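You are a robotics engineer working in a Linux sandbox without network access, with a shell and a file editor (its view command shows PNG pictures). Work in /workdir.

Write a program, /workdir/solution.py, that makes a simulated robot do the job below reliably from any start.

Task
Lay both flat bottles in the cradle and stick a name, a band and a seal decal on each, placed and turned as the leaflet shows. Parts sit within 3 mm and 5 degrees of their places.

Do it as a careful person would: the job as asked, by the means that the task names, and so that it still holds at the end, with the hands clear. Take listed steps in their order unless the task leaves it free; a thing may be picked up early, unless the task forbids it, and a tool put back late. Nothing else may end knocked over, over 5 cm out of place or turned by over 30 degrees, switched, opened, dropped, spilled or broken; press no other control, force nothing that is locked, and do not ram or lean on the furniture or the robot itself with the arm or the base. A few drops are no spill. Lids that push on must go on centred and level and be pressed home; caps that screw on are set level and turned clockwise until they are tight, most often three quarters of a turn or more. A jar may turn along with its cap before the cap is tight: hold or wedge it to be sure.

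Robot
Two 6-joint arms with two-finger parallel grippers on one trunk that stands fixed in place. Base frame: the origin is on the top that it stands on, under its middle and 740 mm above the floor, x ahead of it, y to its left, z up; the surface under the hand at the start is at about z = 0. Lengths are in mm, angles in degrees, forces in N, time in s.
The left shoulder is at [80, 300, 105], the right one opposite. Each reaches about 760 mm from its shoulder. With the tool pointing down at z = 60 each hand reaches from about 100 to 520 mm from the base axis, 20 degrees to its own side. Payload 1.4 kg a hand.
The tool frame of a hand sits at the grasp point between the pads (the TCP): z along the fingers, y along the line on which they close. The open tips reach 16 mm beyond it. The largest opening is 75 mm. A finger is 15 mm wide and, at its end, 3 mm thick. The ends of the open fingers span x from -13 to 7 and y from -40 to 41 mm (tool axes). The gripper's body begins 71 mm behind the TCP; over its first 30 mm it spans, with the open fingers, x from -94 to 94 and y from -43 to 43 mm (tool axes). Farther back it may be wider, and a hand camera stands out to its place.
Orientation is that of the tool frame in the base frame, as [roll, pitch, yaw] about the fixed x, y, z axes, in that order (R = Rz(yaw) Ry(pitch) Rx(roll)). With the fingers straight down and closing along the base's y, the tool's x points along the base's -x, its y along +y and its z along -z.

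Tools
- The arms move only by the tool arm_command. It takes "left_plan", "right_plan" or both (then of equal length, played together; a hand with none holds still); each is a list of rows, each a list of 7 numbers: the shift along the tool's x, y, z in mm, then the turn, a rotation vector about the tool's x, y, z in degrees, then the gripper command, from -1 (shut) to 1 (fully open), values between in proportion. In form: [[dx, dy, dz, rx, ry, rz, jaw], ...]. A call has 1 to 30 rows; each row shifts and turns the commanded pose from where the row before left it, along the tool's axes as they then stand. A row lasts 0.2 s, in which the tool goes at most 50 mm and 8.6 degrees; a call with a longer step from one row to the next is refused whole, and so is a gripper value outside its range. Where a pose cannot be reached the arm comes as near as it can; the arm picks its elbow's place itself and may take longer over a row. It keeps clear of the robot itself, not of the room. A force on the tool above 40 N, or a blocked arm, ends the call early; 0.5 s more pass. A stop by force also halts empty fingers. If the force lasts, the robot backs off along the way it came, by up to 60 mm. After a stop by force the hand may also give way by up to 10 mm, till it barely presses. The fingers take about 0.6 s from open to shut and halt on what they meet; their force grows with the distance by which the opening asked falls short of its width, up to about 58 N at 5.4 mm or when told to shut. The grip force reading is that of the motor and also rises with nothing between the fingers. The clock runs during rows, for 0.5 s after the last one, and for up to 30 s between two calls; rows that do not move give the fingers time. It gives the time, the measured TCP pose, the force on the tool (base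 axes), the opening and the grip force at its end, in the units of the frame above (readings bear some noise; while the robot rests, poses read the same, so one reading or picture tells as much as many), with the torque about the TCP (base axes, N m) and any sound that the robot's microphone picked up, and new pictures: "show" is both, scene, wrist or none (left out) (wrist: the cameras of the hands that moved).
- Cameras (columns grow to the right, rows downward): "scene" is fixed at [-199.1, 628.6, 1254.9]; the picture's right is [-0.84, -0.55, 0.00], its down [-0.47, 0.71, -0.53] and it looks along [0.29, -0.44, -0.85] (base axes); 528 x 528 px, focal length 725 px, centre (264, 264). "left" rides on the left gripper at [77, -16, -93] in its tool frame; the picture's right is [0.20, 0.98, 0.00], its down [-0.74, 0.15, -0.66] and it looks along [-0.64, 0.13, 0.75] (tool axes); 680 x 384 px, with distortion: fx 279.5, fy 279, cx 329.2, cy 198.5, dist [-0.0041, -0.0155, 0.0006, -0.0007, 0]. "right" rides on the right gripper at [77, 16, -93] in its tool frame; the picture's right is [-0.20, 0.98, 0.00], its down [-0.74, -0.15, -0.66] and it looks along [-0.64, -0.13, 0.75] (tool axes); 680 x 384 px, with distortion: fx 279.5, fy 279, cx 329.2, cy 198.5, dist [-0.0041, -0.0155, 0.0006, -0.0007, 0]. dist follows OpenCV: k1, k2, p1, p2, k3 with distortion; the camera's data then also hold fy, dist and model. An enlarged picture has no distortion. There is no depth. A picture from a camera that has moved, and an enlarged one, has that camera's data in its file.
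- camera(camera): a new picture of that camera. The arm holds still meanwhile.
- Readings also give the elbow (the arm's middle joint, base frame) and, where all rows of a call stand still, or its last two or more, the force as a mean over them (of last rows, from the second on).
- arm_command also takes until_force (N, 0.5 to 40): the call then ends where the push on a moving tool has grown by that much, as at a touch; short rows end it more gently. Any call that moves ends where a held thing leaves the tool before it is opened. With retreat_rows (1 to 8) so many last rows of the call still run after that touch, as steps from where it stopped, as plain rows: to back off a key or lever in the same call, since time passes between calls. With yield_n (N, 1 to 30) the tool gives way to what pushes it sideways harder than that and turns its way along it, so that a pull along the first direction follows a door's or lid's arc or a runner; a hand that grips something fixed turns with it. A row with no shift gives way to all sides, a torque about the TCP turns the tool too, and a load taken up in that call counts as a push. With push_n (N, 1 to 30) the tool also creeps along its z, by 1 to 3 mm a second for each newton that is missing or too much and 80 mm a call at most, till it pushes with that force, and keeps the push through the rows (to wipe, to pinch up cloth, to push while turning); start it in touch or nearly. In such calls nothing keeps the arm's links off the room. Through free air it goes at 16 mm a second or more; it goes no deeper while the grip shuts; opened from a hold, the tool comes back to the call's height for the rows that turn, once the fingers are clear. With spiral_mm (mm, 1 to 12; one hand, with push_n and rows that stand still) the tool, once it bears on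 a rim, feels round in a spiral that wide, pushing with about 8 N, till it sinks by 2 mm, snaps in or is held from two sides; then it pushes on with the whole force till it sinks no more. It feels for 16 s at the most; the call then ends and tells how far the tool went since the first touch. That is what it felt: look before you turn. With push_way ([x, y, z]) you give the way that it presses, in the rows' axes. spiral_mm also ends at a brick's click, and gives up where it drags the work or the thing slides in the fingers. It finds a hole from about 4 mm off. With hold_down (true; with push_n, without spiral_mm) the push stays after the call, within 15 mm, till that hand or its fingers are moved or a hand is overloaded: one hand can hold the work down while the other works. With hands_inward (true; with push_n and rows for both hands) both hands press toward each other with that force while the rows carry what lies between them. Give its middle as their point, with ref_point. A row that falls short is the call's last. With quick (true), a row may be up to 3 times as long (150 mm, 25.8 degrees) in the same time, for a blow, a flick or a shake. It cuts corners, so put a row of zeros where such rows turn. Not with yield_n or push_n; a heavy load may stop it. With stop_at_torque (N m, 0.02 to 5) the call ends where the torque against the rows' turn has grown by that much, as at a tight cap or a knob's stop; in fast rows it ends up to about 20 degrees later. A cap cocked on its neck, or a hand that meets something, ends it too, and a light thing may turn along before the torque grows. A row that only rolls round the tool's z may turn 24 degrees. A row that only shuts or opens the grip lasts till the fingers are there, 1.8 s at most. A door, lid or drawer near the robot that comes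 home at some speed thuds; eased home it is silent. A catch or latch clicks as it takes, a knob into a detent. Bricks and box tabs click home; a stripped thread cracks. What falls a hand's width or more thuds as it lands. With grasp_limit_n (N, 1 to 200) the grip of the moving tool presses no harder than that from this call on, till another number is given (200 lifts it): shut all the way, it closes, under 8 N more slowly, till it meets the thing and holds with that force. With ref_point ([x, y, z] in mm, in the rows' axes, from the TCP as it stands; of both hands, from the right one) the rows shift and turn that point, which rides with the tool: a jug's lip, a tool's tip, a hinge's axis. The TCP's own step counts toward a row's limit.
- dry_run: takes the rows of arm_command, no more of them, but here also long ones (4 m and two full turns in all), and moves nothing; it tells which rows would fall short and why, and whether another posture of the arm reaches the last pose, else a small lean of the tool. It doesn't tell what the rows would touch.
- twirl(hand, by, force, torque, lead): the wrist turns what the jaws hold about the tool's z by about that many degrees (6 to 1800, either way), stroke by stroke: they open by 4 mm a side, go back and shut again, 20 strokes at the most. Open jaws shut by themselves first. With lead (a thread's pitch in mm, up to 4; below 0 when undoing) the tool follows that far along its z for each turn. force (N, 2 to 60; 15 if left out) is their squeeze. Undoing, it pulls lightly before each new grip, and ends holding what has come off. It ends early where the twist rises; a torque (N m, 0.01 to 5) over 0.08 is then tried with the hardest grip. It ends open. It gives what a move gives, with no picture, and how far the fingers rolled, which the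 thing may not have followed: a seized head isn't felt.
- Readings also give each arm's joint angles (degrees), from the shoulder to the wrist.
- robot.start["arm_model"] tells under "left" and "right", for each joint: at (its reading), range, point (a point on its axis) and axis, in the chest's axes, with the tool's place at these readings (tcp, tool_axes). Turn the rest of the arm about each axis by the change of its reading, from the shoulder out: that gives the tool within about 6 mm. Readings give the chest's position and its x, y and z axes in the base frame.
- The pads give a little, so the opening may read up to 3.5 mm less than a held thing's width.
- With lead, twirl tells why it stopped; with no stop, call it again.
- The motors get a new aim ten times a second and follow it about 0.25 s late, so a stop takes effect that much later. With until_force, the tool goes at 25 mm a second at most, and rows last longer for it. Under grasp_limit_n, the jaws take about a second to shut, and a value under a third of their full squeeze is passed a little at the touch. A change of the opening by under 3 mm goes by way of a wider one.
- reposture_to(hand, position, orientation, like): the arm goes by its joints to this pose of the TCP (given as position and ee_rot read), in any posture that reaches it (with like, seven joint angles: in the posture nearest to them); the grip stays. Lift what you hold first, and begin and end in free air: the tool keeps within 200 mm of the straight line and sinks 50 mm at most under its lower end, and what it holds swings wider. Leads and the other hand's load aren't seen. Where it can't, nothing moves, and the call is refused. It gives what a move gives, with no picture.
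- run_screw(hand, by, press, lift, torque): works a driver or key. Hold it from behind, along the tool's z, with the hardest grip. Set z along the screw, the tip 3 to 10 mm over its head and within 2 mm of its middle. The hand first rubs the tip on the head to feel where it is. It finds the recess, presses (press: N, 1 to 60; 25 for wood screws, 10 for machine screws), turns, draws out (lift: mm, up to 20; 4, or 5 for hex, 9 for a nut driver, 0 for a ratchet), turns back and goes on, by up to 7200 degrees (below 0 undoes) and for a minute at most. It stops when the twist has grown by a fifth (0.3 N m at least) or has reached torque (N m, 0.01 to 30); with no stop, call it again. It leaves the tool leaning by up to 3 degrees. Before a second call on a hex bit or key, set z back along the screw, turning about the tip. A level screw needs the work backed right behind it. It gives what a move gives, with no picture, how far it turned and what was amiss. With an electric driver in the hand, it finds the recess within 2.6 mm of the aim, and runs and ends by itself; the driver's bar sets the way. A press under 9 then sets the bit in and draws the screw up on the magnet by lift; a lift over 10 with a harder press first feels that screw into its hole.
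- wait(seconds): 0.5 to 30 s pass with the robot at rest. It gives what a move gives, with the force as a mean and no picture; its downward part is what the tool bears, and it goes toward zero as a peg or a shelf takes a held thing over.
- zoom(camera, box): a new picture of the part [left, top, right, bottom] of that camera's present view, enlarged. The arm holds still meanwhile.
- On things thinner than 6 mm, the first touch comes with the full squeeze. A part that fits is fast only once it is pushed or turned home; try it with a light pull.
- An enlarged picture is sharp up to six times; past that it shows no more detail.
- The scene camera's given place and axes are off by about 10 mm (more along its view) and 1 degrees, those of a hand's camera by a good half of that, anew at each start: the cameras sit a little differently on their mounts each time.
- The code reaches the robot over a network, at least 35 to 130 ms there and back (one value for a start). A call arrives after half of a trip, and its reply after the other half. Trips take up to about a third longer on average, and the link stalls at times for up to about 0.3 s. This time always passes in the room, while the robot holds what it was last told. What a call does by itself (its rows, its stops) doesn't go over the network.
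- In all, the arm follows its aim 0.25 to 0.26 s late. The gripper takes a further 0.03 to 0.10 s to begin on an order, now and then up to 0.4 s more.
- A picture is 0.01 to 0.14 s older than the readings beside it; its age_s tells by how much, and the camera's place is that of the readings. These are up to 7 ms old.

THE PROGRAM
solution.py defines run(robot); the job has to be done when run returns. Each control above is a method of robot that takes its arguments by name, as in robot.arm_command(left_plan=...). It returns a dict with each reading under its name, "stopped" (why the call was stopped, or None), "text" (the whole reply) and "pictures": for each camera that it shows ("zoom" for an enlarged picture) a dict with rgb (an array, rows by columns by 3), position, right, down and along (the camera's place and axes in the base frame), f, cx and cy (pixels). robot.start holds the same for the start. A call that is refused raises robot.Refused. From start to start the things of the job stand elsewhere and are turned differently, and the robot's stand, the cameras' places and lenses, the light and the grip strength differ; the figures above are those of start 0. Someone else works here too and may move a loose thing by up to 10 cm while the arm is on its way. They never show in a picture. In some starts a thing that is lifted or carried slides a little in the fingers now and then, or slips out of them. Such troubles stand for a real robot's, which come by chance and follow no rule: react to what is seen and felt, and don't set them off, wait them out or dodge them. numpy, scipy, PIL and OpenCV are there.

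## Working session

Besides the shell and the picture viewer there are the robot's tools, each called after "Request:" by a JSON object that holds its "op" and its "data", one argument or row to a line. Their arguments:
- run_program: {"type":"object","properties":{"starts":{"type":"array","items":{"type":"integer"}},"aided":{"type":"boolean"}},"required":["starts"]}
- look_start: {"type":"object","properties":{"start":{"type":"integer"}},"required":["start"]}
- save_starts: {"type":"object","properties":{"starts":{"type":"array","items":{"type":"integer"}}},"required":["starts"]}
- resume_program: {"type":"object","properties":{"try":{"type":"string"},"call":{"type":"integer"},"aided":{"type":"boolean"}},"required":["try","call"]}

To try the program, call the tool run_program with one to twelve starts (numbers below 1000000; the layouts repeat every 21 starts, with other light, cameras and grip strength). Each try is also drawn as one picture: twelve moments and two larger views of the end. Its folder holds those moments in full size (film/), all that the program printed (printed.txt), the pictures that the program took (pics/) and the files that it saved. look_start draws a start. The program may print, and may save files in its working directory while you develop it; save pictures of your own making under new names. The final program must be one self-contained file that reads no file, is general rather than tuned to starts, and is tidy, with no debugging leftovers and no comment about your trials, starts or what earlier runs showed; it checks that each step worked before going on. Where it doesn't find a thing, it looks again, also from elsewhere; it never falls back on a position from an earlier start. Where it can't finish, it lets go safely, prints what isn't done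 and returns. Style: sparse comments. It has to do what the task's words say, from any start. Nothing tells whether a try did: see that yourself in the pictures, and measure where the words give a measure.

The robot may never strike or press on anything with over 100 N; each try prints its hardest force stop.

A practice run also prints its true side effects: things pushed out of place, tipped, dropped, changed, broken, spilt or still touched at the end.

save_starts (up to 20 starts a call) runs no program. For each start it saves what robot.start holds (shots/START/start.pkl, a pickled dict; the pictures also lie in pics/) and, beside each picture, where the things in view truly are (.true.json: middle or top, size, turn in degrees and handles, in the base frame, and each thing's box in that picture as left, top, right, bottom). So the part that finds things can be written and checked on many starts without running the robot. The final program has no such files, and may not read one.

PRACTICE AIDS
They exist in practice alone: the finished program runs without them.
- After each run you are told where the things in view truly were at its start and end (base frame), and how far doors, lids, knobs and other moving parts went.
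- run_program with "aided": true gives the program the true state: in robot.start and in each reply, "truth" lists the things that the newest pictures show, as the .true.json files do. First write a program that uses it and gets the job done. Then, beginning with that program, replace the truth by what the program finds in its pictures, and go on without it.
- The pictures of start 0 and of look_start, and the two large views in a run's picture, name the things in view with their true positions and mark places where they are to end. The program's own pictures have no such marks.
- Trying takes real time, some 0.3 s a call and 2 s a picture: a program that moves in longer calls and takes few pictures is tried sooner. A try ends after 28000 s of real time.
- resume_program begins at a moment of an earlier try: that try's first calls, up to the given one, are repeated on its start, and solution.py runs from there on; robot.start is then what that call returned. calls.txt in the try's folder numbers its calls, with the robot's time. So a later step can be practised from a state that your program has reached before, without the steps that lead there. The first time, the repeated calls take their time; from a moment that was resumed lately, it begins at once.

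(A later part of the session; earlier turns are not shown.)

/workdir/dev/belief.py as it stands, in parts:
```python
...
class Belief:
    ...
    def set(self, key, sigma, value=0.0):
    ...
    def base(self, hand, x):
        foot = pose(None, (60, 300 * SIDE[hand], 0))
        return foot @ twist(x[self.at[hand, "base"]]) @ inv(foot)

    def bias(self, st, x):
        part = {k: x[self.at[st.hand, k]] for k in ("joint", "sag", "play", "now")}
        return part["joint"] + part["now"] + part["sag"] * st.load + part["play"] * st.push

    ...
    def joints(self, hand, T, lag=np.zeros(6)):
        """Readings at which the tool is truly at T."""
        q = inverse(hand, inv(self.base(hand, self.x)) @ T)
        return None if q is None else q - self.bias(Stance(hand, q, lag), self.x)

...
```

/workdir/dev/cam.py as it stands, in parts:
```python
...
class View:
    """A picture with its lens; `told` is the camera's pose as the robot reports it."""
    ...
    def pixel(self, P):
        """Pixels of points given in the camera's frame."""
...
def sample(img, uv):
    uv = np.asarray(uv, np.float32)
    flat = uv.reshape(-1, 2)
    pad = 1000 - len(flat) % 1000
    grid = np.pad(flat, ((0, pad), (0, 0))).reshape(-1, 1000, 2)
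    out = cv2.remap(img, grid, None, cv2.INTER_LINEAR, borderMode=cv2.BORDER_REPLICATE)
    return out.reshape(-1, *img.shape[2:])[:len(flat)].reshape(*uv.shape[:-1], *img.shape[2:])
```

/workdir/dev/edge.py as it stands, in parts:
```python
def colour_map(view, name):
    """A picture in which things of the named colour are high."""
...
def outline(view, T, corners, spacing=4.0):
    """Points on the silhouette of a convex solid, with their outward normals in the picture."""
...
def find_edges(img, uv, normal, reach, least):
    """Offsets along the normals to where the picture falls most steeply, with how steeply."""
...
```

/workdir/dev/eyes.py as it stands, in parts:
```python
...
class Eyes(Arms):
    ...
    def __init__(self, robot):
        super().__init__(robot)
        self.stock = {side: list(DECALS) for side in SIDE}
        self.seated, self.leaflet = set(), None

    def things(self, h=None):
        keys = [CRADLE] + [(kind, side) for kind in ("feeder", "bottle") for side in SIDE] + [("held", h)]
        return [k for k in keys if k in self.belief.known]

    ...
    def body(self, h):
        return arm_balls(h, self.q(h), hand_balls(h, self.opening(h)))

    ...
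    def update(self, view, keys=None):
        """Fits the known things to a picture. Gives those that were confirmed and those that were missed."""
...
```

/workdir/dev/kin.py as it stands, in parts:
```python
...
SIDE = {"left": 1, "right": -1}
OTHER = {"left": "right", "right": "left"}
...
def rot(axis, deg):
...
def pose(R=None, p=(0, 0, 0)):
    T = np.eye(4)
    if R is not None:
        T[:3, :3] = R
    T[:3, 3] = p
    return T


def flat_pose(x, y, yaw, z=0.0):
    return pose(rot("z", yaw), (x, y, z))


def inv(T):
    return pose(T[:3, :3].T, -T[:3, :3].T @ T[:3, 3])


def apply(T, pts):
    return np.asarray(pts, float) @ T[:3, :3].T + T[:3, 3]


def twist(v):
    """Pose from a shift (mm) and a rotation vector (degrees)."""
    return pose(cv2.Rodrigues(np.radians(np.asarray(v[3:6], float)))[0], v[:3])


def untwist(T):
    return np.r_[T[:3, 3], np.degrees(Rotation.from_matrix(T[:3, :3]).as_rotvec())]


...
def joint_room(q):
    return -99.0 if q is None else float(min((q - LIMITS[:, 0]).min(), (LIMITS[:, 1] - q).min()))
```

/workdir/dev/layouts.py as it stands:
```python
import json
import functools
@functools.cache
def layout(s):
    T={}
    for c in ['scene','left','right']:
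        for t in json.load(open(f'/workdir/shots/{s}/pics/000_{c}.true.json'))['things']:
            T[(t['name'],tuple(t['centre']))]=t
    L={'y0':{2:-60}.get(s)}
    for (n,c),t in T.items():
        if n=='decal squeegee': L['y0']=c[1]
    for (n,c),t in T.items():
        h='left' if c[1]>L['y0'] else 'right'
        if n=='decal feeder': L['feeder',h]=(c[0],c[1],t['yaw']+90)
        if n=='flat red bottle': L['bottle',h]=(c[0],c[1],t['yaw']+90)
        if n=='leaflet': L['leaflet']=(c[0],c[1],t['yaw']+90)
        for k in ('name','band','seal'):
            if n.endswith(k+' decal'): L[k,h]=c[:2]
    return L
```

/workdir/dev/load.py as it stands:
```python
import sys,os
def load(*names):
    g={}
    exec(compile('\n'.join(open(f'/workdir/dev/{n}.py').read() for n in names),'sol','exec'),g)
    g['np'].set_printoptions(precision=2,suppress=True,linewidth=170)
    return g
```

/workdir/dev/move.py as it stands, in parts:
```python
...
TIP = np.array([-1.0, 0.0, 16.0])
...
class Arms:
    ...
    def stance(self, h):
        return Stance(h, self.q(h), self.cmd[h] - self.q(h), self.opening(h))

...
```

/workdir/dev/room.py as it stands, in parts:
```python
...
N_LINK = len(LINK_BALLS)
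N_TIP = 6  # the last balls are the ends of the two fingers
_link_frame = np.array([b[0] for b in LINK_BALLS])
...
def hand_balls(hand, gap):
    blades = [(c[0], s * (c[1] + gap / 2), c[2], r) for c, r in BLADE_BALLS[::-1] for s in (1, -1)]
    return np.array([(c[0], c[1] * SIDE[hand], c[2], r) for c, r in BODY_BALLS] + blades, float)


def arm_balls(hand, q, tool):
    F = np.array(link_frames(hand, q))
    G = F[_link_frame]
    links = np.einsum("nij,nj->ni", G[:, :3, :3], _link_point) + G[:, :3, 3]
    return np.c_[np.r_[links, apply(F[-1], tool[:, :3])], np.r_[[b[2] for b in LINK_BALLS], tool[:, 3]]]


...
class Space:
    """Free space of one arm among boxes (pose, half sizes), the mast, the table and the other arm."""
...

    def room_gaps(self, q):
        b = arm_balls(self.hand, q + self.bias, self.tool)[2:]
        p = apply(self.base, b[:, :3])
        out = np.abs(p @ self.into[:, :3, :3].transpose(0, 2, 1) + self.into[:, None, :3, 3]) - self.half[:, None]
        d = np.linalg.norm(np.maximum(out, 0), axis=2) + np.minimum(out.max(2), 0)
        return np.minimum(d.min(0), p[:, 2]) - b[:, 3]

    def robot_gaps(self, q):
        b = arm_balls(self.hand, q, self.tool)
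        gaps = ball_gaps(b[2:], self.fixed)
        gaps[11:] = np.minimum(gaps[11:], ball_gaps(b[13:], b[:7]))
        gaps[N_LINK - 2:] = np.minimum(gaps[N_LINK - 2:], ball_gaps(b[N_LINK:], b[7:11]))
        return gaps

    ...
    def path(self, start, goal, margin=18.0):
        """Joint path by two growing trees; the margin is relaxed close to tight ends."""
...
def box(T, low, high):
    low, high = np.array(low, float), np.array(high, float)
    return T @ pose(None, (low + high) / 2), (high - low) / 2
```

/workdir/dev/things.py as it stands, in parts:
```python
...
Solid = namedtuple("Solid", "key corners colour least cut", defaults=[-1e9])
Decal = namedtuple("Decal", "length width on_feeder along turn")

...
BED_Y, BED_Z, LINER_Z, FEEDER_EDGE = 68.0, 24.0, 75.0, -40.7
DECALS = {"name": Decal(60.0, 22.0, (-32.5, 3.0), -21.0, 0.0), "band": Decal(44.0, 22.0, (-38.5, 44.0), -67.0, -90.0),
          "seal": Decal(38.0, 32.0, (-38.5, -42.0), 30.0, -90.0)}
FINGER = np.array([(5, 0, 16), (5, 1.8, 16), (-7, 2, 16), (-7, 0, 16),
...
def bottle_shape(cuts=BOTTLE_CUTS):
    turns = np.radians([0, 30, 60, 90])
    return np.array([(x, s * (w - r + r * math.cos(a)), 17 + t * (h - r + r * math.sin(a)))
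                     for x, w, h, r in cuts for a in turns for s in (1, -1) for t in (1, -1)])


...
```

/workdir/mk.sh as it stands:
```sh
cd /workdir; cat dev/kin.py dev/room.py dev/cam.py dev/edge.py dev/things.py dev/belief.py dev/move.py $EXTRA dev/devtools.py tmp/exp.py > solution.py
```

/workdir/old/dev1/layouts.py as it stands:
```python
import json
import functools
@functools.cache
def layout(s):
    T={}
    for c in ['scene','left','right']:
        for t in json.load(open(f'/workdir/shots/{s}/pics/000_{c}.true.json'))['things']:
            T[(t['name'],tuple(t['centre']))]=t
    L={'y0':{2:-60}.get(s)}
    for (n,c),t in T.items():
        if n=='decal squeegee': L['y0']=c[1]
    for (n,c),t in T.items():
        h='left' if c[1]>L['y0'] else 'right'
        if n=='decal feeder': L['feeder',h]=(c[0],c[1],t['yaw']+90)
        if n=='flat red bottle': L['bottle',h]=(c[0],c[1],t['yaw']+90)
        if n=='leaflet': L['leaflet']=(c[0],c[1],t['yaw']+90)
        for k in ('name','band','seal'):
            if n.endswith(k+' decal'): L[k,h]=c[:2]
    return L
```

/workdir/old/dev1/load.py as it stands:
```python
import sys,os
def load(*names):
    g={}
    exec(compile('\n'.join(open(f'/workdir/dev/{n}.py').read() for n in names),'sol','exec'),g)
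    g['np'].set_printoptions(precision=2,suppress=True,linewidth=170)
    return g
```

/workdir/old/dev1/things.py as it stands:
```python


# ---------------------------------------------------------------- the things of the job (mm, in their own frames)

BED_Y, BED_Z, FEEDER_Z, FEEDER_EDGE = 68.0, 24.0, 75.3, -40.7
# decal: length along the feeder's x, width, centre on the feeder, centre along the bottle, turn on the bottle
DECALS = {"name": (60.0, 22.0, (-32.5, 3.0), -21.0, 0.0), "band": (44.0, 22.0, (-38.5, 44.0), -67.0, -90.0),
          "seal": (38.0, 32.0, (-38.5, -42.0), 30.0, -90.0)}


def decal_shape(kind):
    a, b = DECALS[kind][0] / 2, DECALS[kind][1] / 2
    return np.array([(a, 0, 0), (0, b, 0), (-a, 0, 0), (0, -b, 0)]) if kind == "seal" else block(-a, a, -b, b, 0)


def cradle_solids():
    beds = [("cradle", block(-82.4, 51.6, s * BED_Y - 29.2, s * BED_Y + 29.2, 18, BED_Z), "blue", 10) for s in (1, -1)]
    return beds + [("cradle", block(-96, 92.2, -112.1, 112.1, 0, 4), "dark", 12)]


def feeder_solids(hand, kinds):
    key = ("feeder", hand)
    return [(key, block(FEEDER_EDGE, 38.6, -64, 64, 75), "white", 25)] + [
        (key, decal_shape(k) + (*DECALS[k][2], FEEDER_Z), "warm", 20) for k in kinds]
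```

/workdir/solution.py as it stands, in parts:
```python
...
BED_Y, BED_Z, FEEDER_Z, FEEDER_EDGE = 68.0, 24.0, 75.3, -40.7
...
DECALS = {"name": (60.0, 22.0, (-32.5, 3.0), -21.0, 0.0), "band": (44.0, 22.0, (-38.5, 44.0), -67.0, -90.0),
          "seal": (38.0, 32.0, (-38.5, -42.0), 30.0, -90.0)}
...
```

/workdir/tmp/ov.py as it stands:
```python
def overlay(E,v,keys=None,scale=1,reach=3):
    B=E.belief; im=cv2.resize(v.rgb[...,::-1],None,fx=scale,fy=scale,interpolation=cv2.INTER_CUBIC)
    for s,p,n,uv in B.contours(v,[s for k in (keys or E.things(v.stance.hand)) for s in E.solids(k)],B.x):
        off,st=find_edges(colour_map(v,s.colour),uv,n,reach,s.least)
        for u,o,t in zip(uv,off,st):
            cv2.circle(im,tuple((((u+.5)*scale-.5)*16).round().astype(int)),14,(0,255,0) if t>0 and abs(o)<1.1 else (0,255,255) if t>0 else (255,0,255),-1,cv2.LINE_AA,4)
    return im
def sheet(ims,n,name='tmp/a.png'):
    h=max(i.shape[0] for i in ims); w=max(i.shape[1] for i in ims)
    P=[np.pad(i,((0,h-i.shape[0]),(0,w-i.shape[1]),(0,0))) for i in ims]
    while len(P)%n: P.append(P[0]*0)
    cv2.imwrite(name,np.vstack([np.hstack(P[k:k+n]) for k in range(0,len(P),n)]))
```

View /workdir/tmp/a.png

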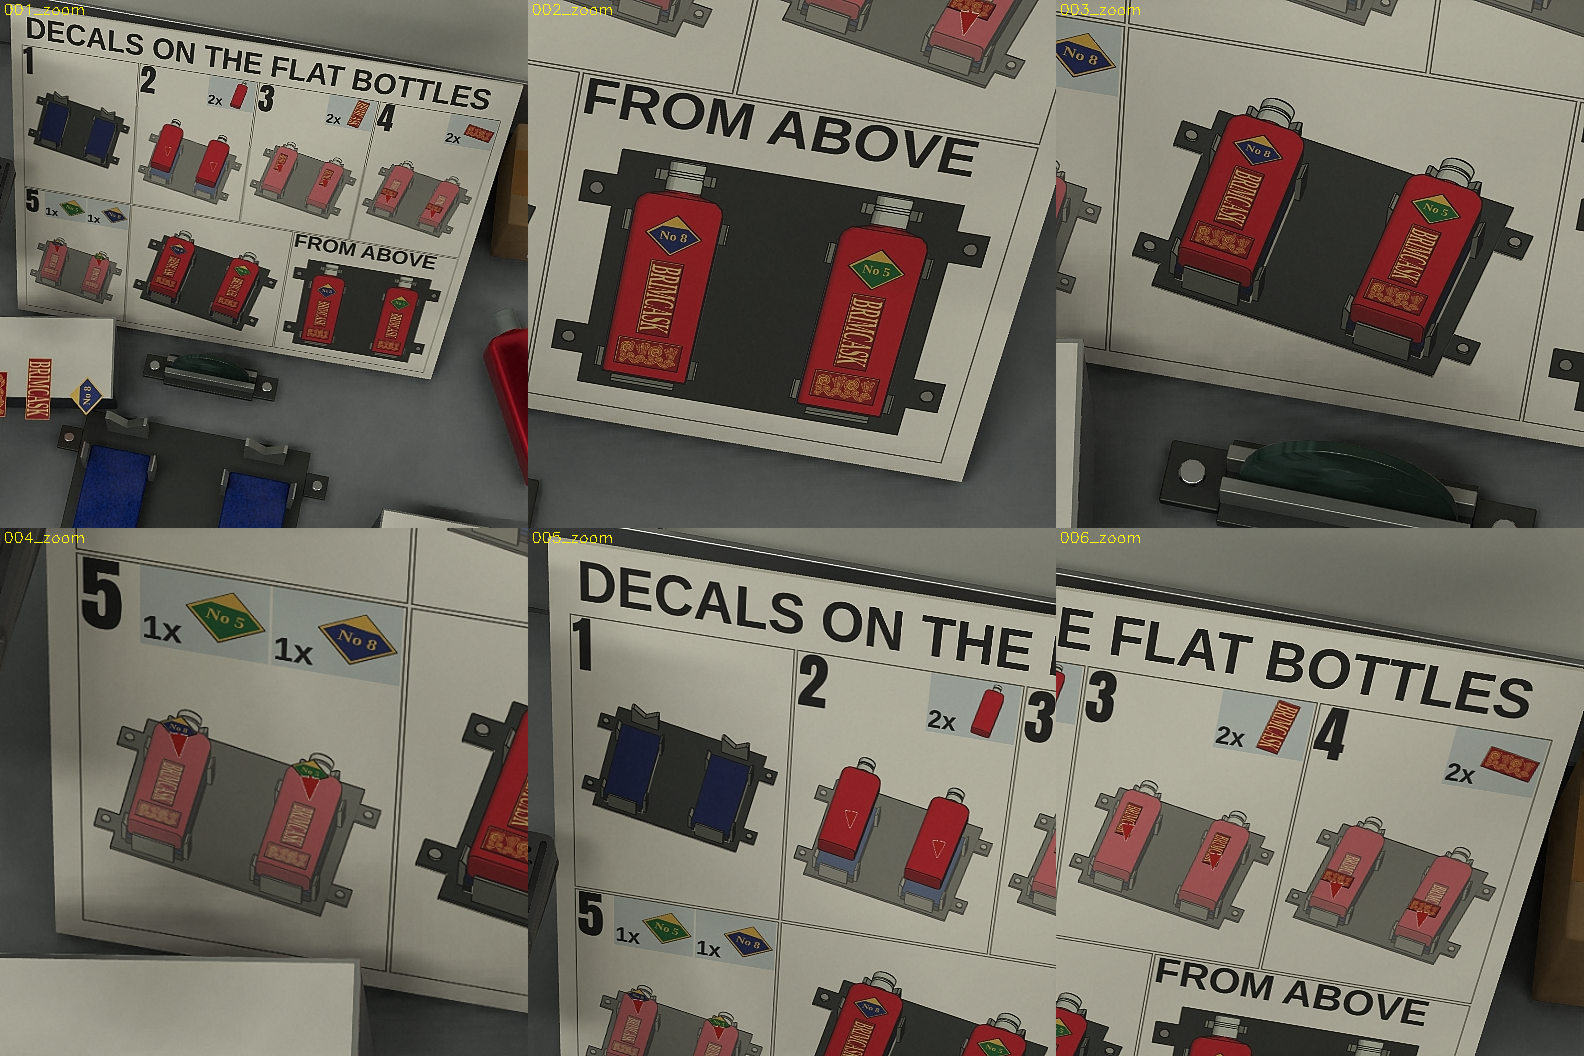

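```bash
cd /workdir && python - <<'E'
import json
for t in json.load(open('shots/0/pics/000_scene.true.json'))['things']: print(t)
E
cat > tmp/b3.py <<'E'
import sys; sys.path.insert(0,'dev')
from load import load; G=load('kin','room','cam','edge','things'); globals().update(G)
import pickle
exec(open('tmp/ov.py').read())
I=pickle.load(open('tmp/bottles.pkl','rb')); pic=pickle.load(open('shots/0/start.pkl','rb'))['pictures']['left']
print(len(I))
views=[]
for rgb,mask,T in I:
    v=View(dict(pic,rgb=rgb)); v.mask=mask; views.append(v)
def shape(p):
    foot,w,h,r,sx,sr,rf,dome=p
    cuts=[(foot,w-rf,h-rf,max(r-rf,0.5)),(foot+rf*0.3,w-rf*0.3,h-rf*.3,max(r-rf*.3,.5)),(foot+rf,w,h,r)]
    for a in np.radians([0,30,60,90]):
        cuts.append((sx-sr+sr*math.sin(a),w-sr+sr*math.cos(a),h-dome*(1-math.cos(a)),r))
    return bottle_shape(cuts)
p=np.array([-87,29,17,5,64,12,2,5.])
Ts=[T for _,_,T in I]
for it,reach in enumerate((7,5,4,3,2.5,2.5,2.5,2.5)):
    S=shape(p); H=np.zeros((8,8)); g=np.zeros(8); tot=np.zeros(2); upd=[]
    for k,v in enumerate(views):
        T=Ts[k]; P,n=outline(v,T,S,3); uv=v.pixel(apply(T,P)); ok=sample(v.mask,uv)<.5; P,n,uv=P[ok],n[ok],uv[ok]
        off,st=find_edges(colour_map(v,'red'),uv,n,reach,18); good=st>0
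        tot+=[(good&(abs(off)<1.1)).sum(),len(P)]
        P,n,uv,off=P[good],n[good],uv[good],off[good]
        def supp(S,T):
            U=v.pixel(apply(T,S)); return (U@n.T).max(0)
        s0=supp(S,T)
        Jp=np.array([(supp(shape(p+e*.05),T)-s0)/.05 for e in np.eye(8)]).T
        Jt=np.array([(supp(S,T@twist(e*.05))-s0)/.05 for e in np.eye(6)]).T
        w=1/(1+(off/(reach/3))**2)**1.5/ (reach/2)**2
        prior=np.diag(1/np.array([3,3,1.5,.4,.4,1.])**2); x0=untwist(inv(I[k][2])@T)
        A=Jt.T@(Jt*w[:,None])+prior; Bm=Jt.T@(Jp*w[:,None]); b=Jt.T@(w*off)-prior@x0
        H+=Jp.T@(Jp*w[:,None])-Bm.T@np.linalg.solve(A,Bm); g+=Jp.T@(w*off)-Bm.T@np.linalg.solve(A,b)
        upd.append((A,Bm,b))
    lam=np.diag([1,1,1e4,1,1,1,1,1])*.3
    d=np.linalg.solve(H+lam,g); p=p+d
    for k,(A,Bm,b) in enumerate(upd): Ts[k]=Ts[k]@twist(np.linalg.solve(A,b-Bm@d))
    print(p,tot,np.mean([untwist(inv(I[k][2])@Ts[k]) for k in range(len(I))],0))
ims=[]
S=shape(p)
for k in range(0,len(I),max(1,len(I)//12))[:12]:
    v=views[k];T=Ts[k]; P,n=outline(v,T,S,3); uv=v.pixel(apply(T,P)); c=uv.mean(0).astype(int)
    im=cv2.resize(v.rgb[...,::-1],None,fx=2,fy=2,interpolation=cv2.INTER_CUBIC)
    for u in uv: cv2.circle(im,tuple((((u+.5)*2-.5)*16).round().astype(int)),12,(0,255,0),-1,cv2.LINE_AA,4)
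    im=np.pad(im,((200,200),(200,200),(0,0))); ims.append(im[2*c[1]+20:2*c[1]+380,2*c[0]:2*c[0]+400])
sheet(ims,4,'tmp/b.png')
E
python tmp/b3.py
```

```text
{'name': 'flat red bottle', 'centre': [265.0, 335.0, 17.0], 'size': [58.0, 34.0, 174.0], 'yaw': -60.0, 'tilt': 90, 'foot_top_z': [0.0, 34.0], 'box': [87, 361, 184, 397]}
{'name': 'band decal', 'centre': [239.0, 124.0, 75.0], 'size': [44.0, 22.0, 0.0], 'yaw': 30.0, 'tilt': 0, 'foot_top_z': [75.0, 76.0], 'box': [197, 279, 221, 290]}
{'name': 'name decal', 'centre': [265.0, 91.0, 75.0], 'size': [22.0, 60.0, 0.0], 'yaw': -60.0, 'tilt': 0, 'foot_top_z': [75.0, 76.0], 'box': [191, 260, 223, 271]}
{'name': 'blue seal decal', 'centre': [282.0, 49.0, 75.0], 'size': [38.0, 32.0, 0.0], 'yaw': 30.0, 'tilt': 0, 'foot_top_z': [75.0, 76.0], 'box': [202, 239, 221, 253]}
{'name': 'flat red bottle', 'centre': [325.0, -428.0, 17.0], 'size': [58.0, 34.0, 174.0], 'yaw': -90.0, 'tilt': 90, 'foot_top_z': [0.0, 34.0], 'box': [278, 83, 351, 124]}
{'name': 'band decal', 'centre': [217.0, -252.0, 75.0], 'size': [44.0, 22.0, 0.0], 'yaw': -13.0, 'tilt': 0, 'foot_top_z': [75.0, 76.0], 'box': [306, 149, 328, 166]}
{'name': 'name decal', 'centre': [213.0, -293.0, 75.0], 'size': [22.0, 60.0, 0.0], 'yaw': -103.0, 'tilt': 0, 'foot_top_z': [75.0, 76.0], 'box': [314, 135, 342, 156]}
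{'name': 'green seal decal', 'centre': [197.0, -335.0, 75.0], 'size': [38.0, 32.0, 0.0], 'yaw': -13.0, 'tilt': 0, 'foot_top_z': [75.0, 76.0], 'box': [338, 131, 351, 140]}
{'name': 'decal feeder', 'centre': [244.0, -303.0, 38.0], 'size': [132.0, 81.0, 75.0], 'yaw': -103.0, 'tilt': 0, 'foot_top_z': [0.0, 75.0], 'box': [283, 111, 352, 180]}
{'name': 'decal squeegee', 'centre': [315.0, -60.0, 30.0], 'size': [80.0, 5.0, 50.0], 'yaw': -90.0, 'tilt': 0, 'foot_top_z': [5.0, 55.0], 'box': [218, 200, 240, 232]}
{'name': 'leaflet', 'centre': [511.0, -38.0, 133.0], 'size': [420.0, 193.0, 265.0], 'yaw': -97.0, 'tilt': 0, 'foot_top_z': [0.0, 265.0], 'box': [25, 41, 244, 238]}
{'name': 'decal feeder', 'centre': [294.0, 105.0, 38.0], 'size': [132.0, 81.0, 75.0], 'yaw': -60.0, 'tilt': 0, 'foot_top_z': [0.0, 75.0], 'box': [170, 235, 213, 311]}
{'name': 'name decal carton', 'centre': [560.0, -390.0, 35.0], 'size': [160.0, 110.0, 70.0], 'yaw': -87.0, 'tilt': 0, 'foot_top_z': [0.0, 70.0], 'box': [199, 43, 255, 109]}
{'name': 'seal decal carton', 'centre': [550.0, -565.0, 35.0], 'size': [130.0, 100.0, 70.0], 'yaw': -95.0, 'tilt': 0, 'foot_top_z': [0.0, 70.0], 'box': [248, 0, 285, 62]}
36
[-86.83  28.47  17.     6.79  62.65  13.92   2.17   5.64] [1379. 4557.] [-0.09  0.23  0.06 -0.   -0.   -0.03]
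[-86.86  28.43  17.     7.04  62.32  14.04   2.32   5.75] [3253. 4500.] [-0.03  0.33  0.1   0.   -0.01 -0.08]
[-86.89  28.39  17.     6.99  62.14  13.97   2.53   5.63] [3593. 4488.] [-0.02  0.36  0.12  0.   -0.02 -0.1 ]
[-86.92  28.39  17.     6.91  62.03  13.95   2.76   5.55] [3642. 4487.] [-0.01  0.37  0.14  0.01 -0.03 -0.1 ]
[-86.94  28.41  17.     6.88  61.95  13.91   2.92   5.44] [3663. 4487.] [-0.01  0.37  0.14  0.01 -0.04 -0.1 ]
[-86.97  28.43  17.     6.87  61.87  13.84   3.01   5.3 ] [3648. 4488.] [-0.01  0.39  0.14  0.01 -0.04 -0.09]
[-86.99  28.44  17.01   6.87  61.81  13.78   3.06   5.17] [3638. 4488.] [-0.01  0.4   0.14  0.01 -0.04 -0.09]
[-87.    28.44  17.01   6.87  61.75  13.72   3.06   5.06] [3635. 4489.] [-0.    0.42  0.14  0.01 -0.05 -0.09]
```

View /workdir/tmp/b.png

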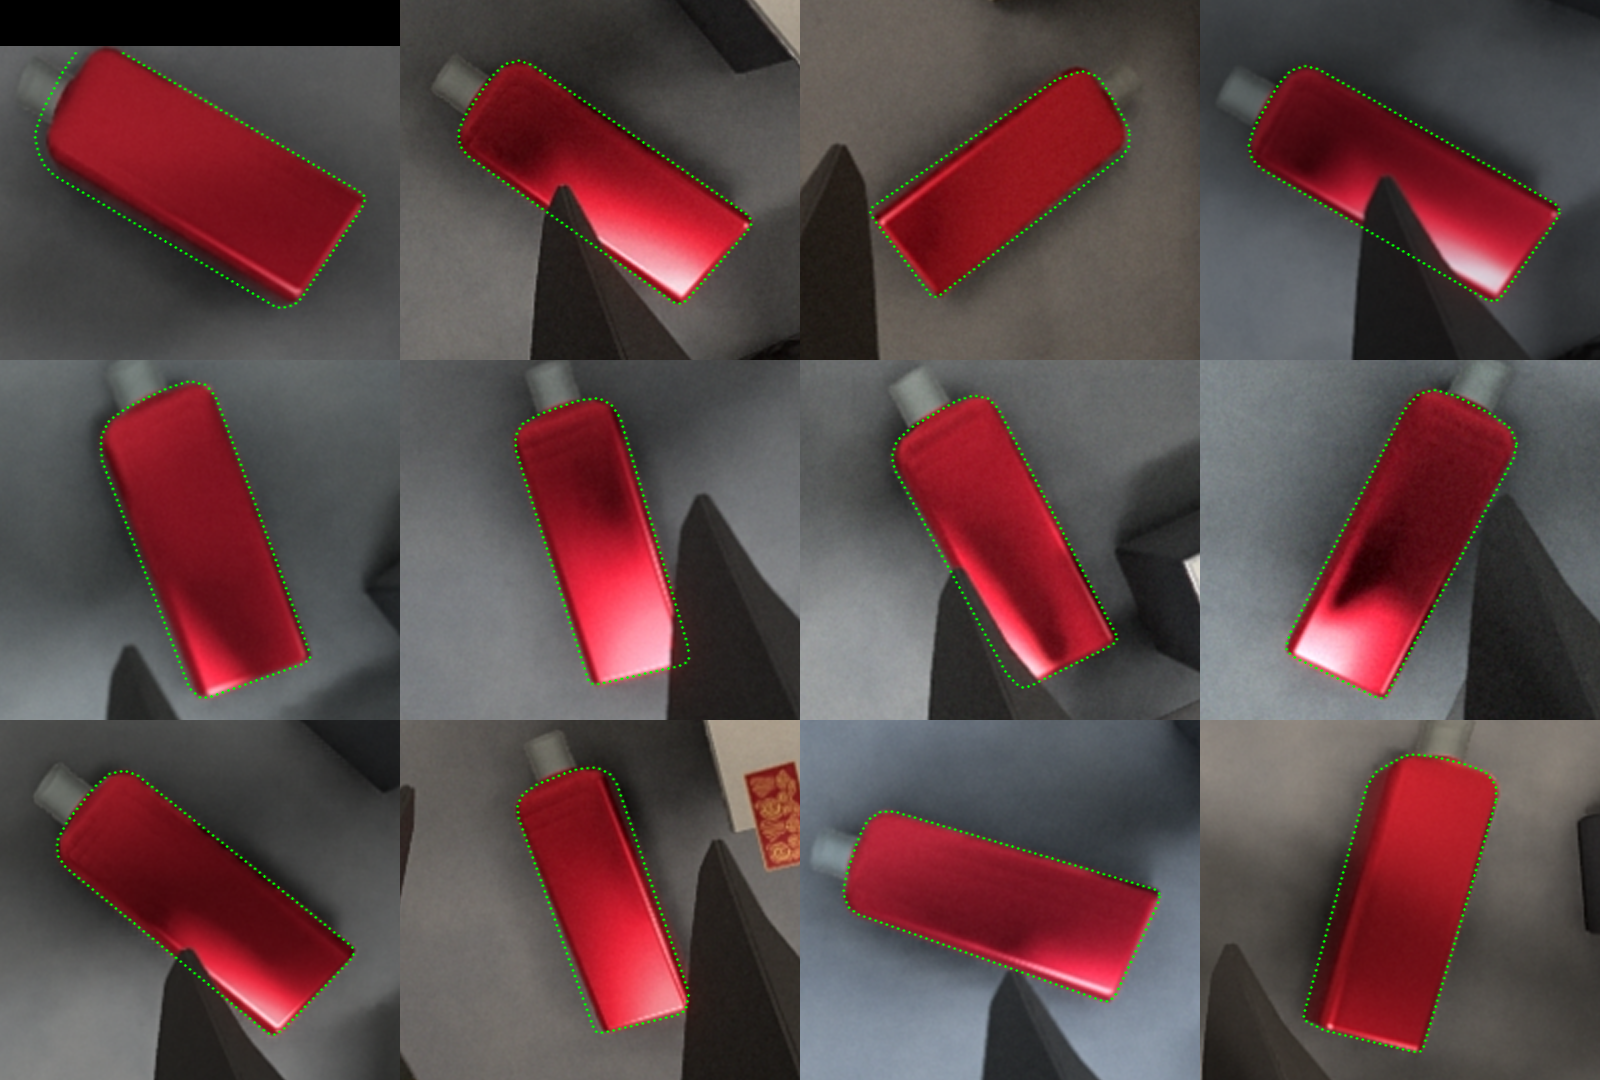

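```bash
cd /workdir && python - <<'E'
import re
s=open('dev/things.py').read()
s=re.sub(r'BOTTLE_CUTS = \[.*\]\n','BOTTLE_CUTS = [(-87, 26, 14.3, 4.5), (-86, 27.9, 16.1, 6.2), (-84, 28.7, 17, 7), (48, 28.7, 17, 7),\n               (55, 26.8, 16.3, 7), (60, 21.8, 14.5, 7), (61.8, 15, 12, 7)]\n',s)
s=s.replace('"length width on_feeder along turn"','"length width on_feeder along turn flap"')
s=s.replace('-21.0, 0.0), "band"','-21.0, 0.0, 20.0),\n          "band"').replace('-67.0, -90.0),','-67.0, -90.0, 22.0),').replace('30.0, -90.0)}','30.0, -90.0, 19.0)}')
open('dev/things.py','w').write(s)
E
grep -n "DECALS = " -A3 dev/things.py; python tmp/s1.py
python - <<'E'
import sys; sys.path.insert(0,'/workdir/dev')
from layouts import layout
for s in range(20):
    L=layout(s); print(s,L['y0'],[L.get((k,h)) for k in ('feeder','bottle') for h in ('left','right')],L.get('leaflet'))
E
```

```text
10:DECALS = {"name": Decal(60.0, 22.0, (-32.5, 3.0), -21.0, 0.0, 20.0),
11-          "band": Decal(44.0, 22.0, (-38.5, 44.0), -67.0, -90.0, 22.0),
12-          "seal": Decal(38.0, 32.0, (-38.5, -42.0), 30.0, -90.0, 19.0)}
13-FINGER = np.array([(5, 0, 16), (5, 1.8, 16), (-7, 2, 16), (-7, 0, 16),
start7/ gauge [-5.65  1.81 -0.02]  fl [ 3.  -0.7  0.3] fr [-4.6  0.2  0.2] bl [-2.3 -3.1  0.3] br [-5.5  1.2 -0.4] leaf [-99.   2.  -2.] 8.0
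start8/ gauge [ 2.98 -2.01  0.96]  fl [ 0.1 -0.2 -0.4] fr [ 4.6  2.7 -0.6] bl [ 0.4 -0.6  0. ] br [ 1.9  1.8 -0.2] leaf [-91.  -1.  -2.] 7.4
start21 gauge [-3.27  4.41  1.26]  fl [0.6 0.  0.4] fr [ 1.3 -1.  -0.4] bl [ 0.4 -1.  -0. ] br [-0.1 -0.4  0.3] leaf [-96.  -2.  -0.] 9.5
start22 gauge [-4.14  1.34  1.55]  fl [ 0.8 -0.6 -0.7] fr [0.4 0.6 0.3] bl [ 1.7 -1.5 -0.1] br [1.3 1.5 0.3] leaf [-97.  -0.  -1.] 7.2
start24 gauge [-9.84 -2.02 -0.53]  fl [ 2.4 -0.8  0.2] fr [1.4 1.7 0.2] bl [-0.9 -1.6 -0.3] br [ 1.1  3.  -0. ] leaf [-99.   6.  -0.] 8.1
start26 gauge [ 4.43 -0.32  0.43]  fl [ 0.9 -0.8  0.4] fr [ 0.2  1.4 -0.4] bl [ 1.7 -1.3 -0.1] MISSING ('bottle', 'right') leaf [-95.   1.  -0.] 6.5
start30 gauge [-4.84  2.61  1.04]  fl [ 1.6 -2.7  0.3] fr [0.8 1.3 0.3] bl [ 0.6 -3.3 -0.2] br [0.8 0.8 0.5] leaf [-96.  -1.  -0.] 5.2
start32 gauge [-7.58 -0.05 -0.52]  fl [ 0.5 -0.5 -0.1] fr [ 1.6 -0.3  0.2] bl [ 1.  -1.5  0.1] br [ 0.8  1.5 -0.6] leaf [-97.  -2.  -0.] 7.0
start33 gauge [-5.41 -4.16 -0.8 ]  fl [0.6 0.1 0.4] fr [0.7 0.5 0.4] bl [ 0.3 -0.3 -0. ] br [ 1.4  2.7 -0.6] leaf [-96.   4.  -0.] 7.4
start37 gauge [ 1.69 -0.27 -0.59]  fl [3.4 0.3 0.2] fr [ 0.8  1.  -0.3] bl [ 5.1 -0.5 -0.3] br [-0.3  3.   0.6] leaf [-96.   3.  -2.] 8.3
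start39 gauge [19.12 -6.92 -3.11]  fl [-6.7 -1.2  0.2] fr [1.5 0.8 0.3] bl [-6.3 -2.3  0.1] br [2.  1.9 0.4] leaf [-103.    6.   -1.] 5.5
start40 gauge [ 1.32 -1.82  0.79]  fl [ 0.1 -0.1  0.2] fr [-4.   2.  -0.1] bl [ 0.4 -0.8 -0.2] MISSING ('bottle', 'right') leaf [-93.  -2.   0.] 5.7
0 -60.0 [(294.0, 105.0, 30.0), (244.0, -303.0, -13.0), (265.0, 335.0, 30.0), (325.0, -428.0, 0.0)] (511.0, -38.0, -7.0)
1 -10.0 [(289.0, 160.0, 37.0), (318.0, -244.0, -14.0), (241.0, 342.0, 28.0), (241.0, -416.0, 33.0)] (496.0, 77.0, -7.0)
2 -60 [(191.0, 183.0, -37.0), (256.0, -303.0, 14.0), (293.0, 352.0, 13.0), (167.0, -470.0, 16.0)] (488.0, -57.0, 4.0)
3 -60.0 [(174.0, 163.0, 9.0), (291.0, -209.0, -24.0), (280.0, 294.0, -8.0), (299.0, -386.0, -13.0)] (502.0, -46.0, 4.0)
4 -60.0 [(229.0, 176.0, -4.0), (299.0, -232.0, -7.0), (314.0, 345.0, 12.0), (270.0, -455.0, 19.0)] (512.0, -58.0, 3.0)
5 -10.0 [(296.0, 174.0, 6.0), (211.0, -250.0, 3.0), (250.0, 411.0, -12.0), (214.0, -400.0, 14.0)] (508.0, 80.0, -6.0)
6 40.0 [(297.0, 266.0, -16.0), (253.0, -196.0, 5.0), (137.0, 461.0, 14.0), (302.0, -356.0, 15.0)] (504.0, 72.0, 5.0)
7 -60.0 [(140.0, 148.0, 35.0), (264.0, -287.0, 37.0), (345.0, 309.0, 31.0), (247.0, -464.0, 29.0)] (485.0, -1.0, -7.0)
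8 40.0 [(277.0, 193.0, 11.0), (156.0, -208.0, 1.0), (241.0, 347.0, 25.0), (356.0, -270.0, 26.0)] (448.0, 37.0, 1.0)
9 -60.0 [(158.0, 181.0, -2.0), (302.0, -307.0, -17.0), (248.0, 301.0, 2.0), (318.0, -441.0, -2.0)] (530.0, -30.0, 2.0)
10 -60.0 [(233.0, 173.0, -18.0), (293.0, -227.0, -7.0), (255.0, 325.0, -1.0), (272.0, -406.0, -16.0)] (492.0, -56.0, 3.0)
11 40.0 [(289.0, 286.0, 17.0), (194.0, -183.0, -9.0), (135.0, 467.0, -3.0), (297.0, -353.0, 33.0)] (488.0, 77.0, 4.0)
12 -60.0 [(305.0, 176.0, 18.0), (313.0, -222.0, 9.0), (271.0, 341.0, 22.0), (115.0, -485.0, 11.0)] (530.0, -24.0, 1.0)
13 40.0 [(271.0, 241.0, 32.0), (323.0, -128.0, -12.0), (129.0, 470.0, -16.0), (279.0, -267.0, 7.0)] (513.0, 109.0, -1.0)
14 40.0 [(334.0, 247.0, -1.0), (237.0, -196.0, -13.0), (120.0, 464.0, -19.0), (324.0, -354.0, -2.0)] (507.0, 36.0, 1.0)
15 -60.0 [(177.0, 184.0, 30.0), (326.0, -224.0, -5.0), (211.0, 353.0, -25.0), (288.0, -381.0, -30.0)] (496.0, -4.0, -1.0)
16 40.0 [(256.0, 288.0, -17.0), (228.0, -195.0, -36.0), (250.0, 444.0, -10.0), (329.0, -350.0, -12.0)] (481.0, 42.0, -3.0)
17 -60.0 [(307.0, 181.0, 4.0), (283.0, -224.0, -16.0), (248.0, 346.0, 17.0), (232.0, -425.0, -29.0)] (525.0, 30.0, -2.0)
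18 40.0 [(281.0, 190.0, 11.0), (260.0, -208.0, 22.0), (279.0, 387.0, 43.0), (243.0, -385.0, 18.0)] (496.0, 167.0, -5.0)
19 40.0 [(300.0, 204.0, 30.0), (188.0, -151.0, 28.0), (229.0, 364.0, 8.0), (302.0, -304.0, -4.0)] (516.0, 125.0, -1.0)
```

```bash
cd /workdir && cat > dev/plan.py <<'E'


# ---------------------------------------------------------------- choosing grips

Pinch = namedtuple("Pinch", "hand flip skew pick lay")
Grasp = namedtuple("Grasp", "hand flip lean along")
PARK = np.array([-50, -15, 85, 70, 90, 0.0])
SEAT_X, SEAT_Z, BOTTLE_TOP, PINCH_DEPTH = 3.2, 26.0, 34.0, 11.0
FINGER_EDGES = np.array([(x, y, z) for z in range(16, -36, -6) for y in (0, 2 + (16 - z) * 0.17)
                         for x in (6, -7 - (16 - z) * 0.6 - max(-6 - z, 0) * 0.3)])


def finger_points(gap):
    return np.concatenate([(FINGER_EDGES + (0, gap / 2, 0)) * (1, s, 1) for s in (1, -1)])


def pinch_pose(frame, pinch, pitch, x, z, gap):
    """Tool pose with the lower finger's tip at (x, z) of a frame whose x runs along the decal, away from the hand."""
    R = rot("y", pitch) @ np.array([[0, 0, 1], [1, 0, 0], [0, 1, 0]]) @ rot("y", pinch.skew) @ rot("z", 180 * pinch.flip)
    return frame @ pose(R, (x, 0, z) + rot("y", pitch)[:, 2] * gap / 2 - R @ TIP)


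def fold_frame(T, kind):
    """From a decal's middle to the line along which its pinched flap folds up."""
    return T @ pose(None, (DECALS[kind].flap - DECALS[kind].length / 2, 0, 0))


def ray(pitch):
    return np.array([-math.cos(math.radians(pitch)), math.sin(math.radians(pitch))])


def scoop_path(kind, pitch, skew):
    """Opening, and places of the lower fingertip from under the flap's end to where the flap lies against it."""
    flap, corner = DECALS[kind].flap, 6 * abs(math.sin(math.radians(skew)))
    first, last = 7 - corner / 2, PINCH_DEPTH - corner / 2
    way = [flap * ray(pitch * t) - (first + (last - first) * t ** 3) * ray(pitch) for t in np.linspace(0, 1, 7)]
    way.insert(0, way[0] - (7, 1.5))
    return max(26.0, (5 - way[0][1] + corner * ray(pitch)[1]) / -ray(pitch)[0]), way


class Planner(Eyes):
    """Knows the room and chooses how to hold things."""

    def boxes(self, without=None):
        thing, here, out = self.belief.thing, np.eye(4), []
        out.append(box(here, (480, -700, 0), (700, 700, 72)))
        if self.leaflet is None:
            out.append(box(pose(rot("y", 27), (345, 0, 0)), (0, -420, -20), (100, 420, 300)))
        else:
            out.append(box(self.leaflet @ pose(rot("y", 27)), (0, -214, -20), (100, 214, 300)))
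        if len(self.things()) + len(self.holding) < 5:
            out.append(box(here, (60, -600, 0), (480, 600, 78)))
        for key in self.things():
            if key == CRADLE:
                out.append(box(thing(key), (-96, -112, 0), (92, 112, BED_Z)))
                out.append(box(thing(key), (138, -60, 0), (162, 60, 56)))
                out += [box(thing(key), (x0, -112, 0), (x1, 112, 44)) for x0, x1 in ((-93, -62), (30, 80))]
            elif key[0] == "feeder":
                out.append(box(thing(key), (FEEDER_EDGE, -66, 0), (41, 66, LINER_Z)))
                for kind in self.stock[key[1]]:
                    d, T = DECALS[kind], self.on_feeder(key[1], kind)
                    if (kind, key[1]) != without:
                        out.append(box(T, (-d.length / 2, -11, -1), (0, 11, 0.5)))
            elif key != without:
                out.append(box(thing(key), (-87, -29, 0), (87, 29, BOTTLE_TOP)))
        return out

    def space(self, h, gap=None, without=None, other=None):
        tool = hand_balls(h, self.gap[h] if gap is None else gap)
        if h in self.holding:
            tool = np.r_[self.holding[h], tool]
        other = self.body(OTHER[h]) if other is None else other
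        B = self.belief
        return Space(h, self.boxes(without), other, tool, B.base(h, B.x), B.bias(self.stance(h), B.x))

    def on_feeder(self, side, kind):
        return self.belief.thing(("feeder", side)) @ pose(None, (*DECALS[kind].on_feeder, LINER_Z + 0.3))

    def on_bottle(self, side, kind):
        d = DECALS[kind]
        return self.belief.thing(("bottle", side)) @ flat_pose(d.along, 0, d.turn, BOTTLE_TOP + 0.3)

    def seat(self, side):
        return self.belief.thing(CRADLE) @ pose(None, (SEAT_X, SIDE[side] * BED_Y, SEAT_Z))

    def strain(self, h, steps, without=None):
        """How awkward the worst of some (pose, gap) is for the arm: 0 if easy, None if out of the question."""
        parked, worst, spaces = arm_balls(OTHER[h], PARK, hand_balls(OTHER[h], 75)), 0.0, {}
        qs = [self.belief.joints(h, T) for T, _ in steps]
        if min(map(joint_room, qs)) < 1.8:
            return None
        for q, (T, gap) in zip(qs, steps):
            if gap not in spaces:
                spaces[gap] = self.space(h, gap, without, parked)
            room, robot = spaces[gap].room_gaps(q)[:-N_TIP].min(), spaces[gap].robot_gaps(q).min()
            fingers = spaces[gap].distance(apply(T, finger_points(gap))).min()
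            if room < 6 or robot < 11 or fingers < 2:
                return None
            worst = max(worst, max(20 - room, 0) + max(28 - robot, 0) + 2 * max(8 - joint_room(q), 0) + 2 * max(4 - fingers, 0))
        return worst

    def pick_steps(self, side, kind, pinch):
        F, (gap, way) = fold_frame(self.on_feeder(side, kind), kind), scoop_path(kind, pinch.pick, pinch.skew)
        tips = [(way[0] + 22 * ray(pinch.pick), gap), (way[0], gap), (way[1], gap), (way[-1], gap), (way[-1], 0), (way[-1] + (20, 36), 0)]
        return [(pinch_pose(F, pinch, pinch.pick, *tip, g), g) for tip, g in tips]

    def lay_steps(self, side, kind, pinch):
        F, d = fold_frame(self.on_bottle(side, kind), kind), DECALS[kind]
        down = (d.flap - PINCH_DEPTH) * ray(pinch.lay)
        over = (d.length - d.flap, 0) + (d.length - PINCH_DEPTH) * ray(pinch.lay) + (0, 8)
        return [(pinch_pose(F, pinch, pinch.lay, *tip, g), g) for tip, g in ((over, 0), (down, 0), (down + (-16, 4), 10))]

    def choose_pinch(self, side, kind):
        options = []
        for h, flip, skew in itertools.product(SIDE, (0, 1), range(-60, 61, 15)):
            pinch, cost = Pinch(h, flip, skew, 0, 0), 0.35 * abs(skew) + 3 * (h != side)
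            for name, steps, pitches in (("lay", self.lay_steps, range(35, 96, 5)), ("pick", self.pick_steps, range(30, 81, 5))):
                best = (np.inf, None)
                for pitch in sorted(pitches, key=lambda p: abs(p - 52)):
                    price = 0.02 * (pitch - 52) ** 2
                    if price < best[0] and (name == "lay" or scoop_path(kind, pitch, skew)[0] <= 75):
                        strain = self.strain(h, steps(side, kind, pinch._replace(**{name: pitch})), (kind, side))
                        if strain is not None:
                            best = min(best, (price + strain, pitch))
                if best[1] is None:
                    break
                pinch, cost = pinch._replace(**{name: best[1]}), cost + best[0]
            else:
                options.append((cost, pinch))
        return sorted(options)
E
python - <<'E'
s=open('/workdir/dev/room.py').read()
s=s.replace('''    def room_gaps(self, q):
        b = arm_balls(self.hand, q + self.bias, self.tool)[2:]
        p = apply(self.base, b[:, :3])
        out = np.abs(p @ self.into[:, :3, :3].transpose(0, 2, 1) + self.into[:, None, :3, 3]) - self.half[:, None]
        d = np.linalg.norm(np.maximum(out, 0), axis=2) + np.minimum(out.max(2), 0)
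        return np.minimum(d.min(0), p[:, 2]) - b[:, 3]
''','''    def distance(self, p):
        out = np.abs(p @ self.into[:, :3, :3].transpose(0, 2, 1) + self.into[:, None, :3, 3]) - self.half[:, None]
        d = np.linalg.norm(np.maximum(out, 0), axis=2) + np.minimum(out.max(2), 0)
        return np.minimum(d.min(0), p[:, 2])

    def room_gaps(self, q):
        b = arm_balls(self.hand, q + self.bias, self.tool)[2:]
        return self.distance(apply(self.base, b[:, :3])) - b[:, 3]
''').replace("N_TIP = 6  # the last balls are the ends of the two fingers","N_TIP = 10  # the last balls are the ends of the two fingers")
open('/workdir/dev/room.py','w').write(s)
s=open('/workdir/dev/eyes.py').read()
s=s.replace("self.seated, self.leaflet = set(), None","self.holding, self.leaflet = {}, None")
open('/workdir/dev/eyes.py','w').write(s)
E
cat > tmp/p1.py <<'E'
import sys; sys.path.insert(0,'dev')
from load import load; G=load('kin','room','cam','edge','things','belief','move','eyes','plan','devtools'); globals().update(G)
from layouts import layout
import pickle,time
def world(s,seated=True):
    L=layout(s)
    class R: start=pickle.load(open(f'shots/{s}/start.pkl','rb'))
    E=Planner(R); B=E.belief
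    B.set(CRADLE,(1,1,1),(165,L['y0'],0))
    for h in SIDE:
        B.set(('feeder',h),(1,1,1),L['feeder',h])
        B.set(('bottle',h),(1,1,1),(168,L['y0']+68*SIDE[h],0) if seated else L['bottle',h]); B.rest['bottle',h]=26 if seated else 0
    E.leaflet=flat_pose(*L['leaflet'])@flat_pose(-96,0,0)
    return E
if __name__=='__main__':
  for s in map(int,sys.argv[1:]):
    E=world(s); out=''; t=time.time()
    for kind in DECALS:
        for side in SIDE:
            o=E.choose_pinch(side,kind); E.stock[side].remove(kind)
            out+=f'{kind[0]}{side[0]}:'+(f'{o[0][1].hand[0].upper()}{o[0][1].flip} {o[0][1].skew:+3d} {o[0][1].pick}/{o[0][1].lay} c{o[0][0]:2.0f} n{len(o):<2d}' if o else '-------------------- ')+'| '
    print(f'{s:2d}',out,round(time.time()-t),flush=True)
E
(python tmp/p1.py 0 1 2 3 4 5 6 7 8 9 > tmp/o1.txt 2>&1 &  python tmp/p1.py 10 11 12 13 14 15 16 17 18 19 > tmp/o2.txt 2>&1; wait); cat tmp/o1.txt tmp/o2.txt
```

```text
 0 nl:L0  +0 50/60 c 1 n9 | nr:R1  +0 70/65 c16 n4 | bl:L0  +0 50/50 c 0 n5 | br:L0 -30 65/50 c18 n8 | sl:L0  +0 50/55 c 9 n9 | sr:R0 +30 70/65 c24 n6 |  4
 1 nl:R1  +0 50/55 c 3 n9 | nr:R1  +0 50/65 c 3 n9 | bl:L0  +0 50/50 c 0 n5 | br:L0 -15 50/50 c 8 n7 | sl:L0  +0 50/80 c26 n9 | sr:R0 +15 50/75 c16 n8 |  5
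 2 nl:L0  +0 75/60 c22 n2 | nr:R1  +0 75/65 c18 n3 | bl:L1 -15 70/50 c14 n7 | br:R1  +0 70/80 c31 n7 | sl:L0  +0 70/55 c16 n5 | sr:R0 +15 55/70 c15 n5 |  6
 3 nl:R1 +30 55/60 c15 n4 | nr:R1  +0 50/65 c 7 n6 | bl:-------------------- | br:L0  +0 50/65 c 6 n9 | sl:L0  +0 60/55 c10 n5 | sr:L0 -15 55/50 c15 n7 |  6
 4 nl:L0  +0 70/60 c 9 n6 | nr:R1  +0 55/65 c 7 n5 | bl:L0  +0 70/50 c 7 n7 | br:L0 -15 50/50 c 8 n8 | sl:L0 +15 50/50 c 6 n6 | sr:R1 +15 55/70 c12 n8 |  5
 5 nl:L0  +0 50/65 c 3 n9 | nr:R1  +0 75/65 c31 n3 | bl:L0  +0 55/50 c 0 n10| br:L0 -30 75/55 c31 n4 | sl:L0 +15 50/50 c 6 n7 | sr:-------------------- |  4
 6 nl:L0  +0 55/65 c 4 n4 | nr:R1  +0 65/65 c 7 n6 | bl:L1  +0 50/50 c 0 n8 | br:L0 -15 70/50 c15 n5 | sl:L1  +0 50/50 c 0 n9 | sr:R0 +30 65/70 c21 n7 |  4
 7 nl:R1  +0 55/60 c11 n7 | nr:R1 -15 75/65 c40 n1 | bl:L0 -15 75/50 c19 n3 | br:R0  +0 65/80 c30 n5 | sl:L0  +0 70/55 c22 n7 | sr:R0 +15 50/70 c15 n2 |  4
 8 nl:L0  +0 60/65 c 5 n7 | nr:L0 -30 40/60 c35 n2 | bl:L0  +0 65/55 c 4 n8 | br:L0 -30 50/65 c36 n1 | sl:L0 +15 50/65 c13 n6 | sr:-------------------- |  4
 9 nl:R1 +30 40/60 c35 n2 | nr:R1  +0 50/65 c 7 n5 | bl:-------------------- | br:L0 -15 50/50 c 8 n9 | sl:L0 +15 70/50 c22 n4 | sr:R1 +15 55/70 c12 n7 |  4
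10 nl:L0  +0 65/60 c 5 n6 | nr:R1  +0 55/65 c 7 n6 | bl:L0  +0 65/50 c 3 n8 | br:L0 -15 55/50 c 9 n8 | sl:L0 +15 60/50 c 7 n8 | sr:R1 +15 55/70 c12 n8 |  5
11 nl:L0  +0 60/65 c 5 n6 | nr:L0 -30 50/60 c15 n3 | bl:L0  +0 60/55 c 1 n9 | br:L0 -15 40/50 c13 n4 | sl:L1 -15 65/50 c 9 n8 | sr:-------------------- |  4
12 nl:L0  +0 50/60 c 1 n9 | nr:R1  +0 50/65 c 7 n5 | bl:L0  +0 55/50 c 1 n5 | br:L0 -30 50/50 c14 n9 | sl:L0 +15 50/50 c 6 n8 | sr:R1 +15 50/70 c12 n7 |  5
13 nl:L0  +0 70/65 c10 n6 | nr:R1  +0 50/65 c 3 n9 | bl:L0  +0 75/55 c19 n7 | br:L0 -15 50/50 c 8 n6 | sl:L0 +15 55/65 c16 n8 | sr:L0  +0 50/50 c 4 n7 |  5
14 nl:L0  +0 50/65 c 3 n6 | nr:R1  +0 75/65 c14 n6 | bl:L1  +0 50/50 c 0 n11| br:L0 -15 50/50 c 8 n4 | sl:L1  +0 55/50 c 0 n9 | sr:R1 +15 75/75 c36 n4 |  5
15 nl:L0  +0 65/60 c10 n5 | nr:R1  +0 50/65 c 7 n6 | bl:-------------------- | br:L0 -15 50/50 c 8 n8 | sl:L0  +0 60/55 c12 n6 | sr:R1 +15 50/70 c12 n8 |  5
16 nl:L0  +0 75/65 c14 n3 | nr:R1  +0 55/65 c 4 n6 | bl:L1  +0 55/50 c 0 n8 | br:L0 -15 50/50 c 8 n6 | sl:L1  +0 70/50 c 7 n8 | sr:L1 -30 40/60 c28 n3 |  6
17 nl:L0  +0 50/60 c 1 n8 | nr:R1  +0 60/65 c10 n6 | bl:L0  +0 50/50 c 0 n7 | br:L0 -15 50/50 c 8 n7 | sl:L0 +15 50/50 c 6 n8 | sr:R1 +15 65/70 c15 n8 |  4
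18 nl:L0  +0 60/65 c 5 n7 | nr:R1  +0 60/65 c 5 n5 | bl:L0  +0 65/55 c 4 n8 | br:R0  +0 60/80 c30 n5 | sl:L0 +15 50/65 c13 n6 | sr:R0 +15 50/75 c16 n6 |  4
19 nl:L0  +0 50/65 c 3 n7 | nr:R1  +0 70/65 c10 n4 | bl:L0  +0 65/55 c 4 n9 | br:R1  +0 70/80 c37 n3 | sl:L0 +15 55/65 c19 n9 | sr:R0 +30 75/70 c28 n7 |  4
```

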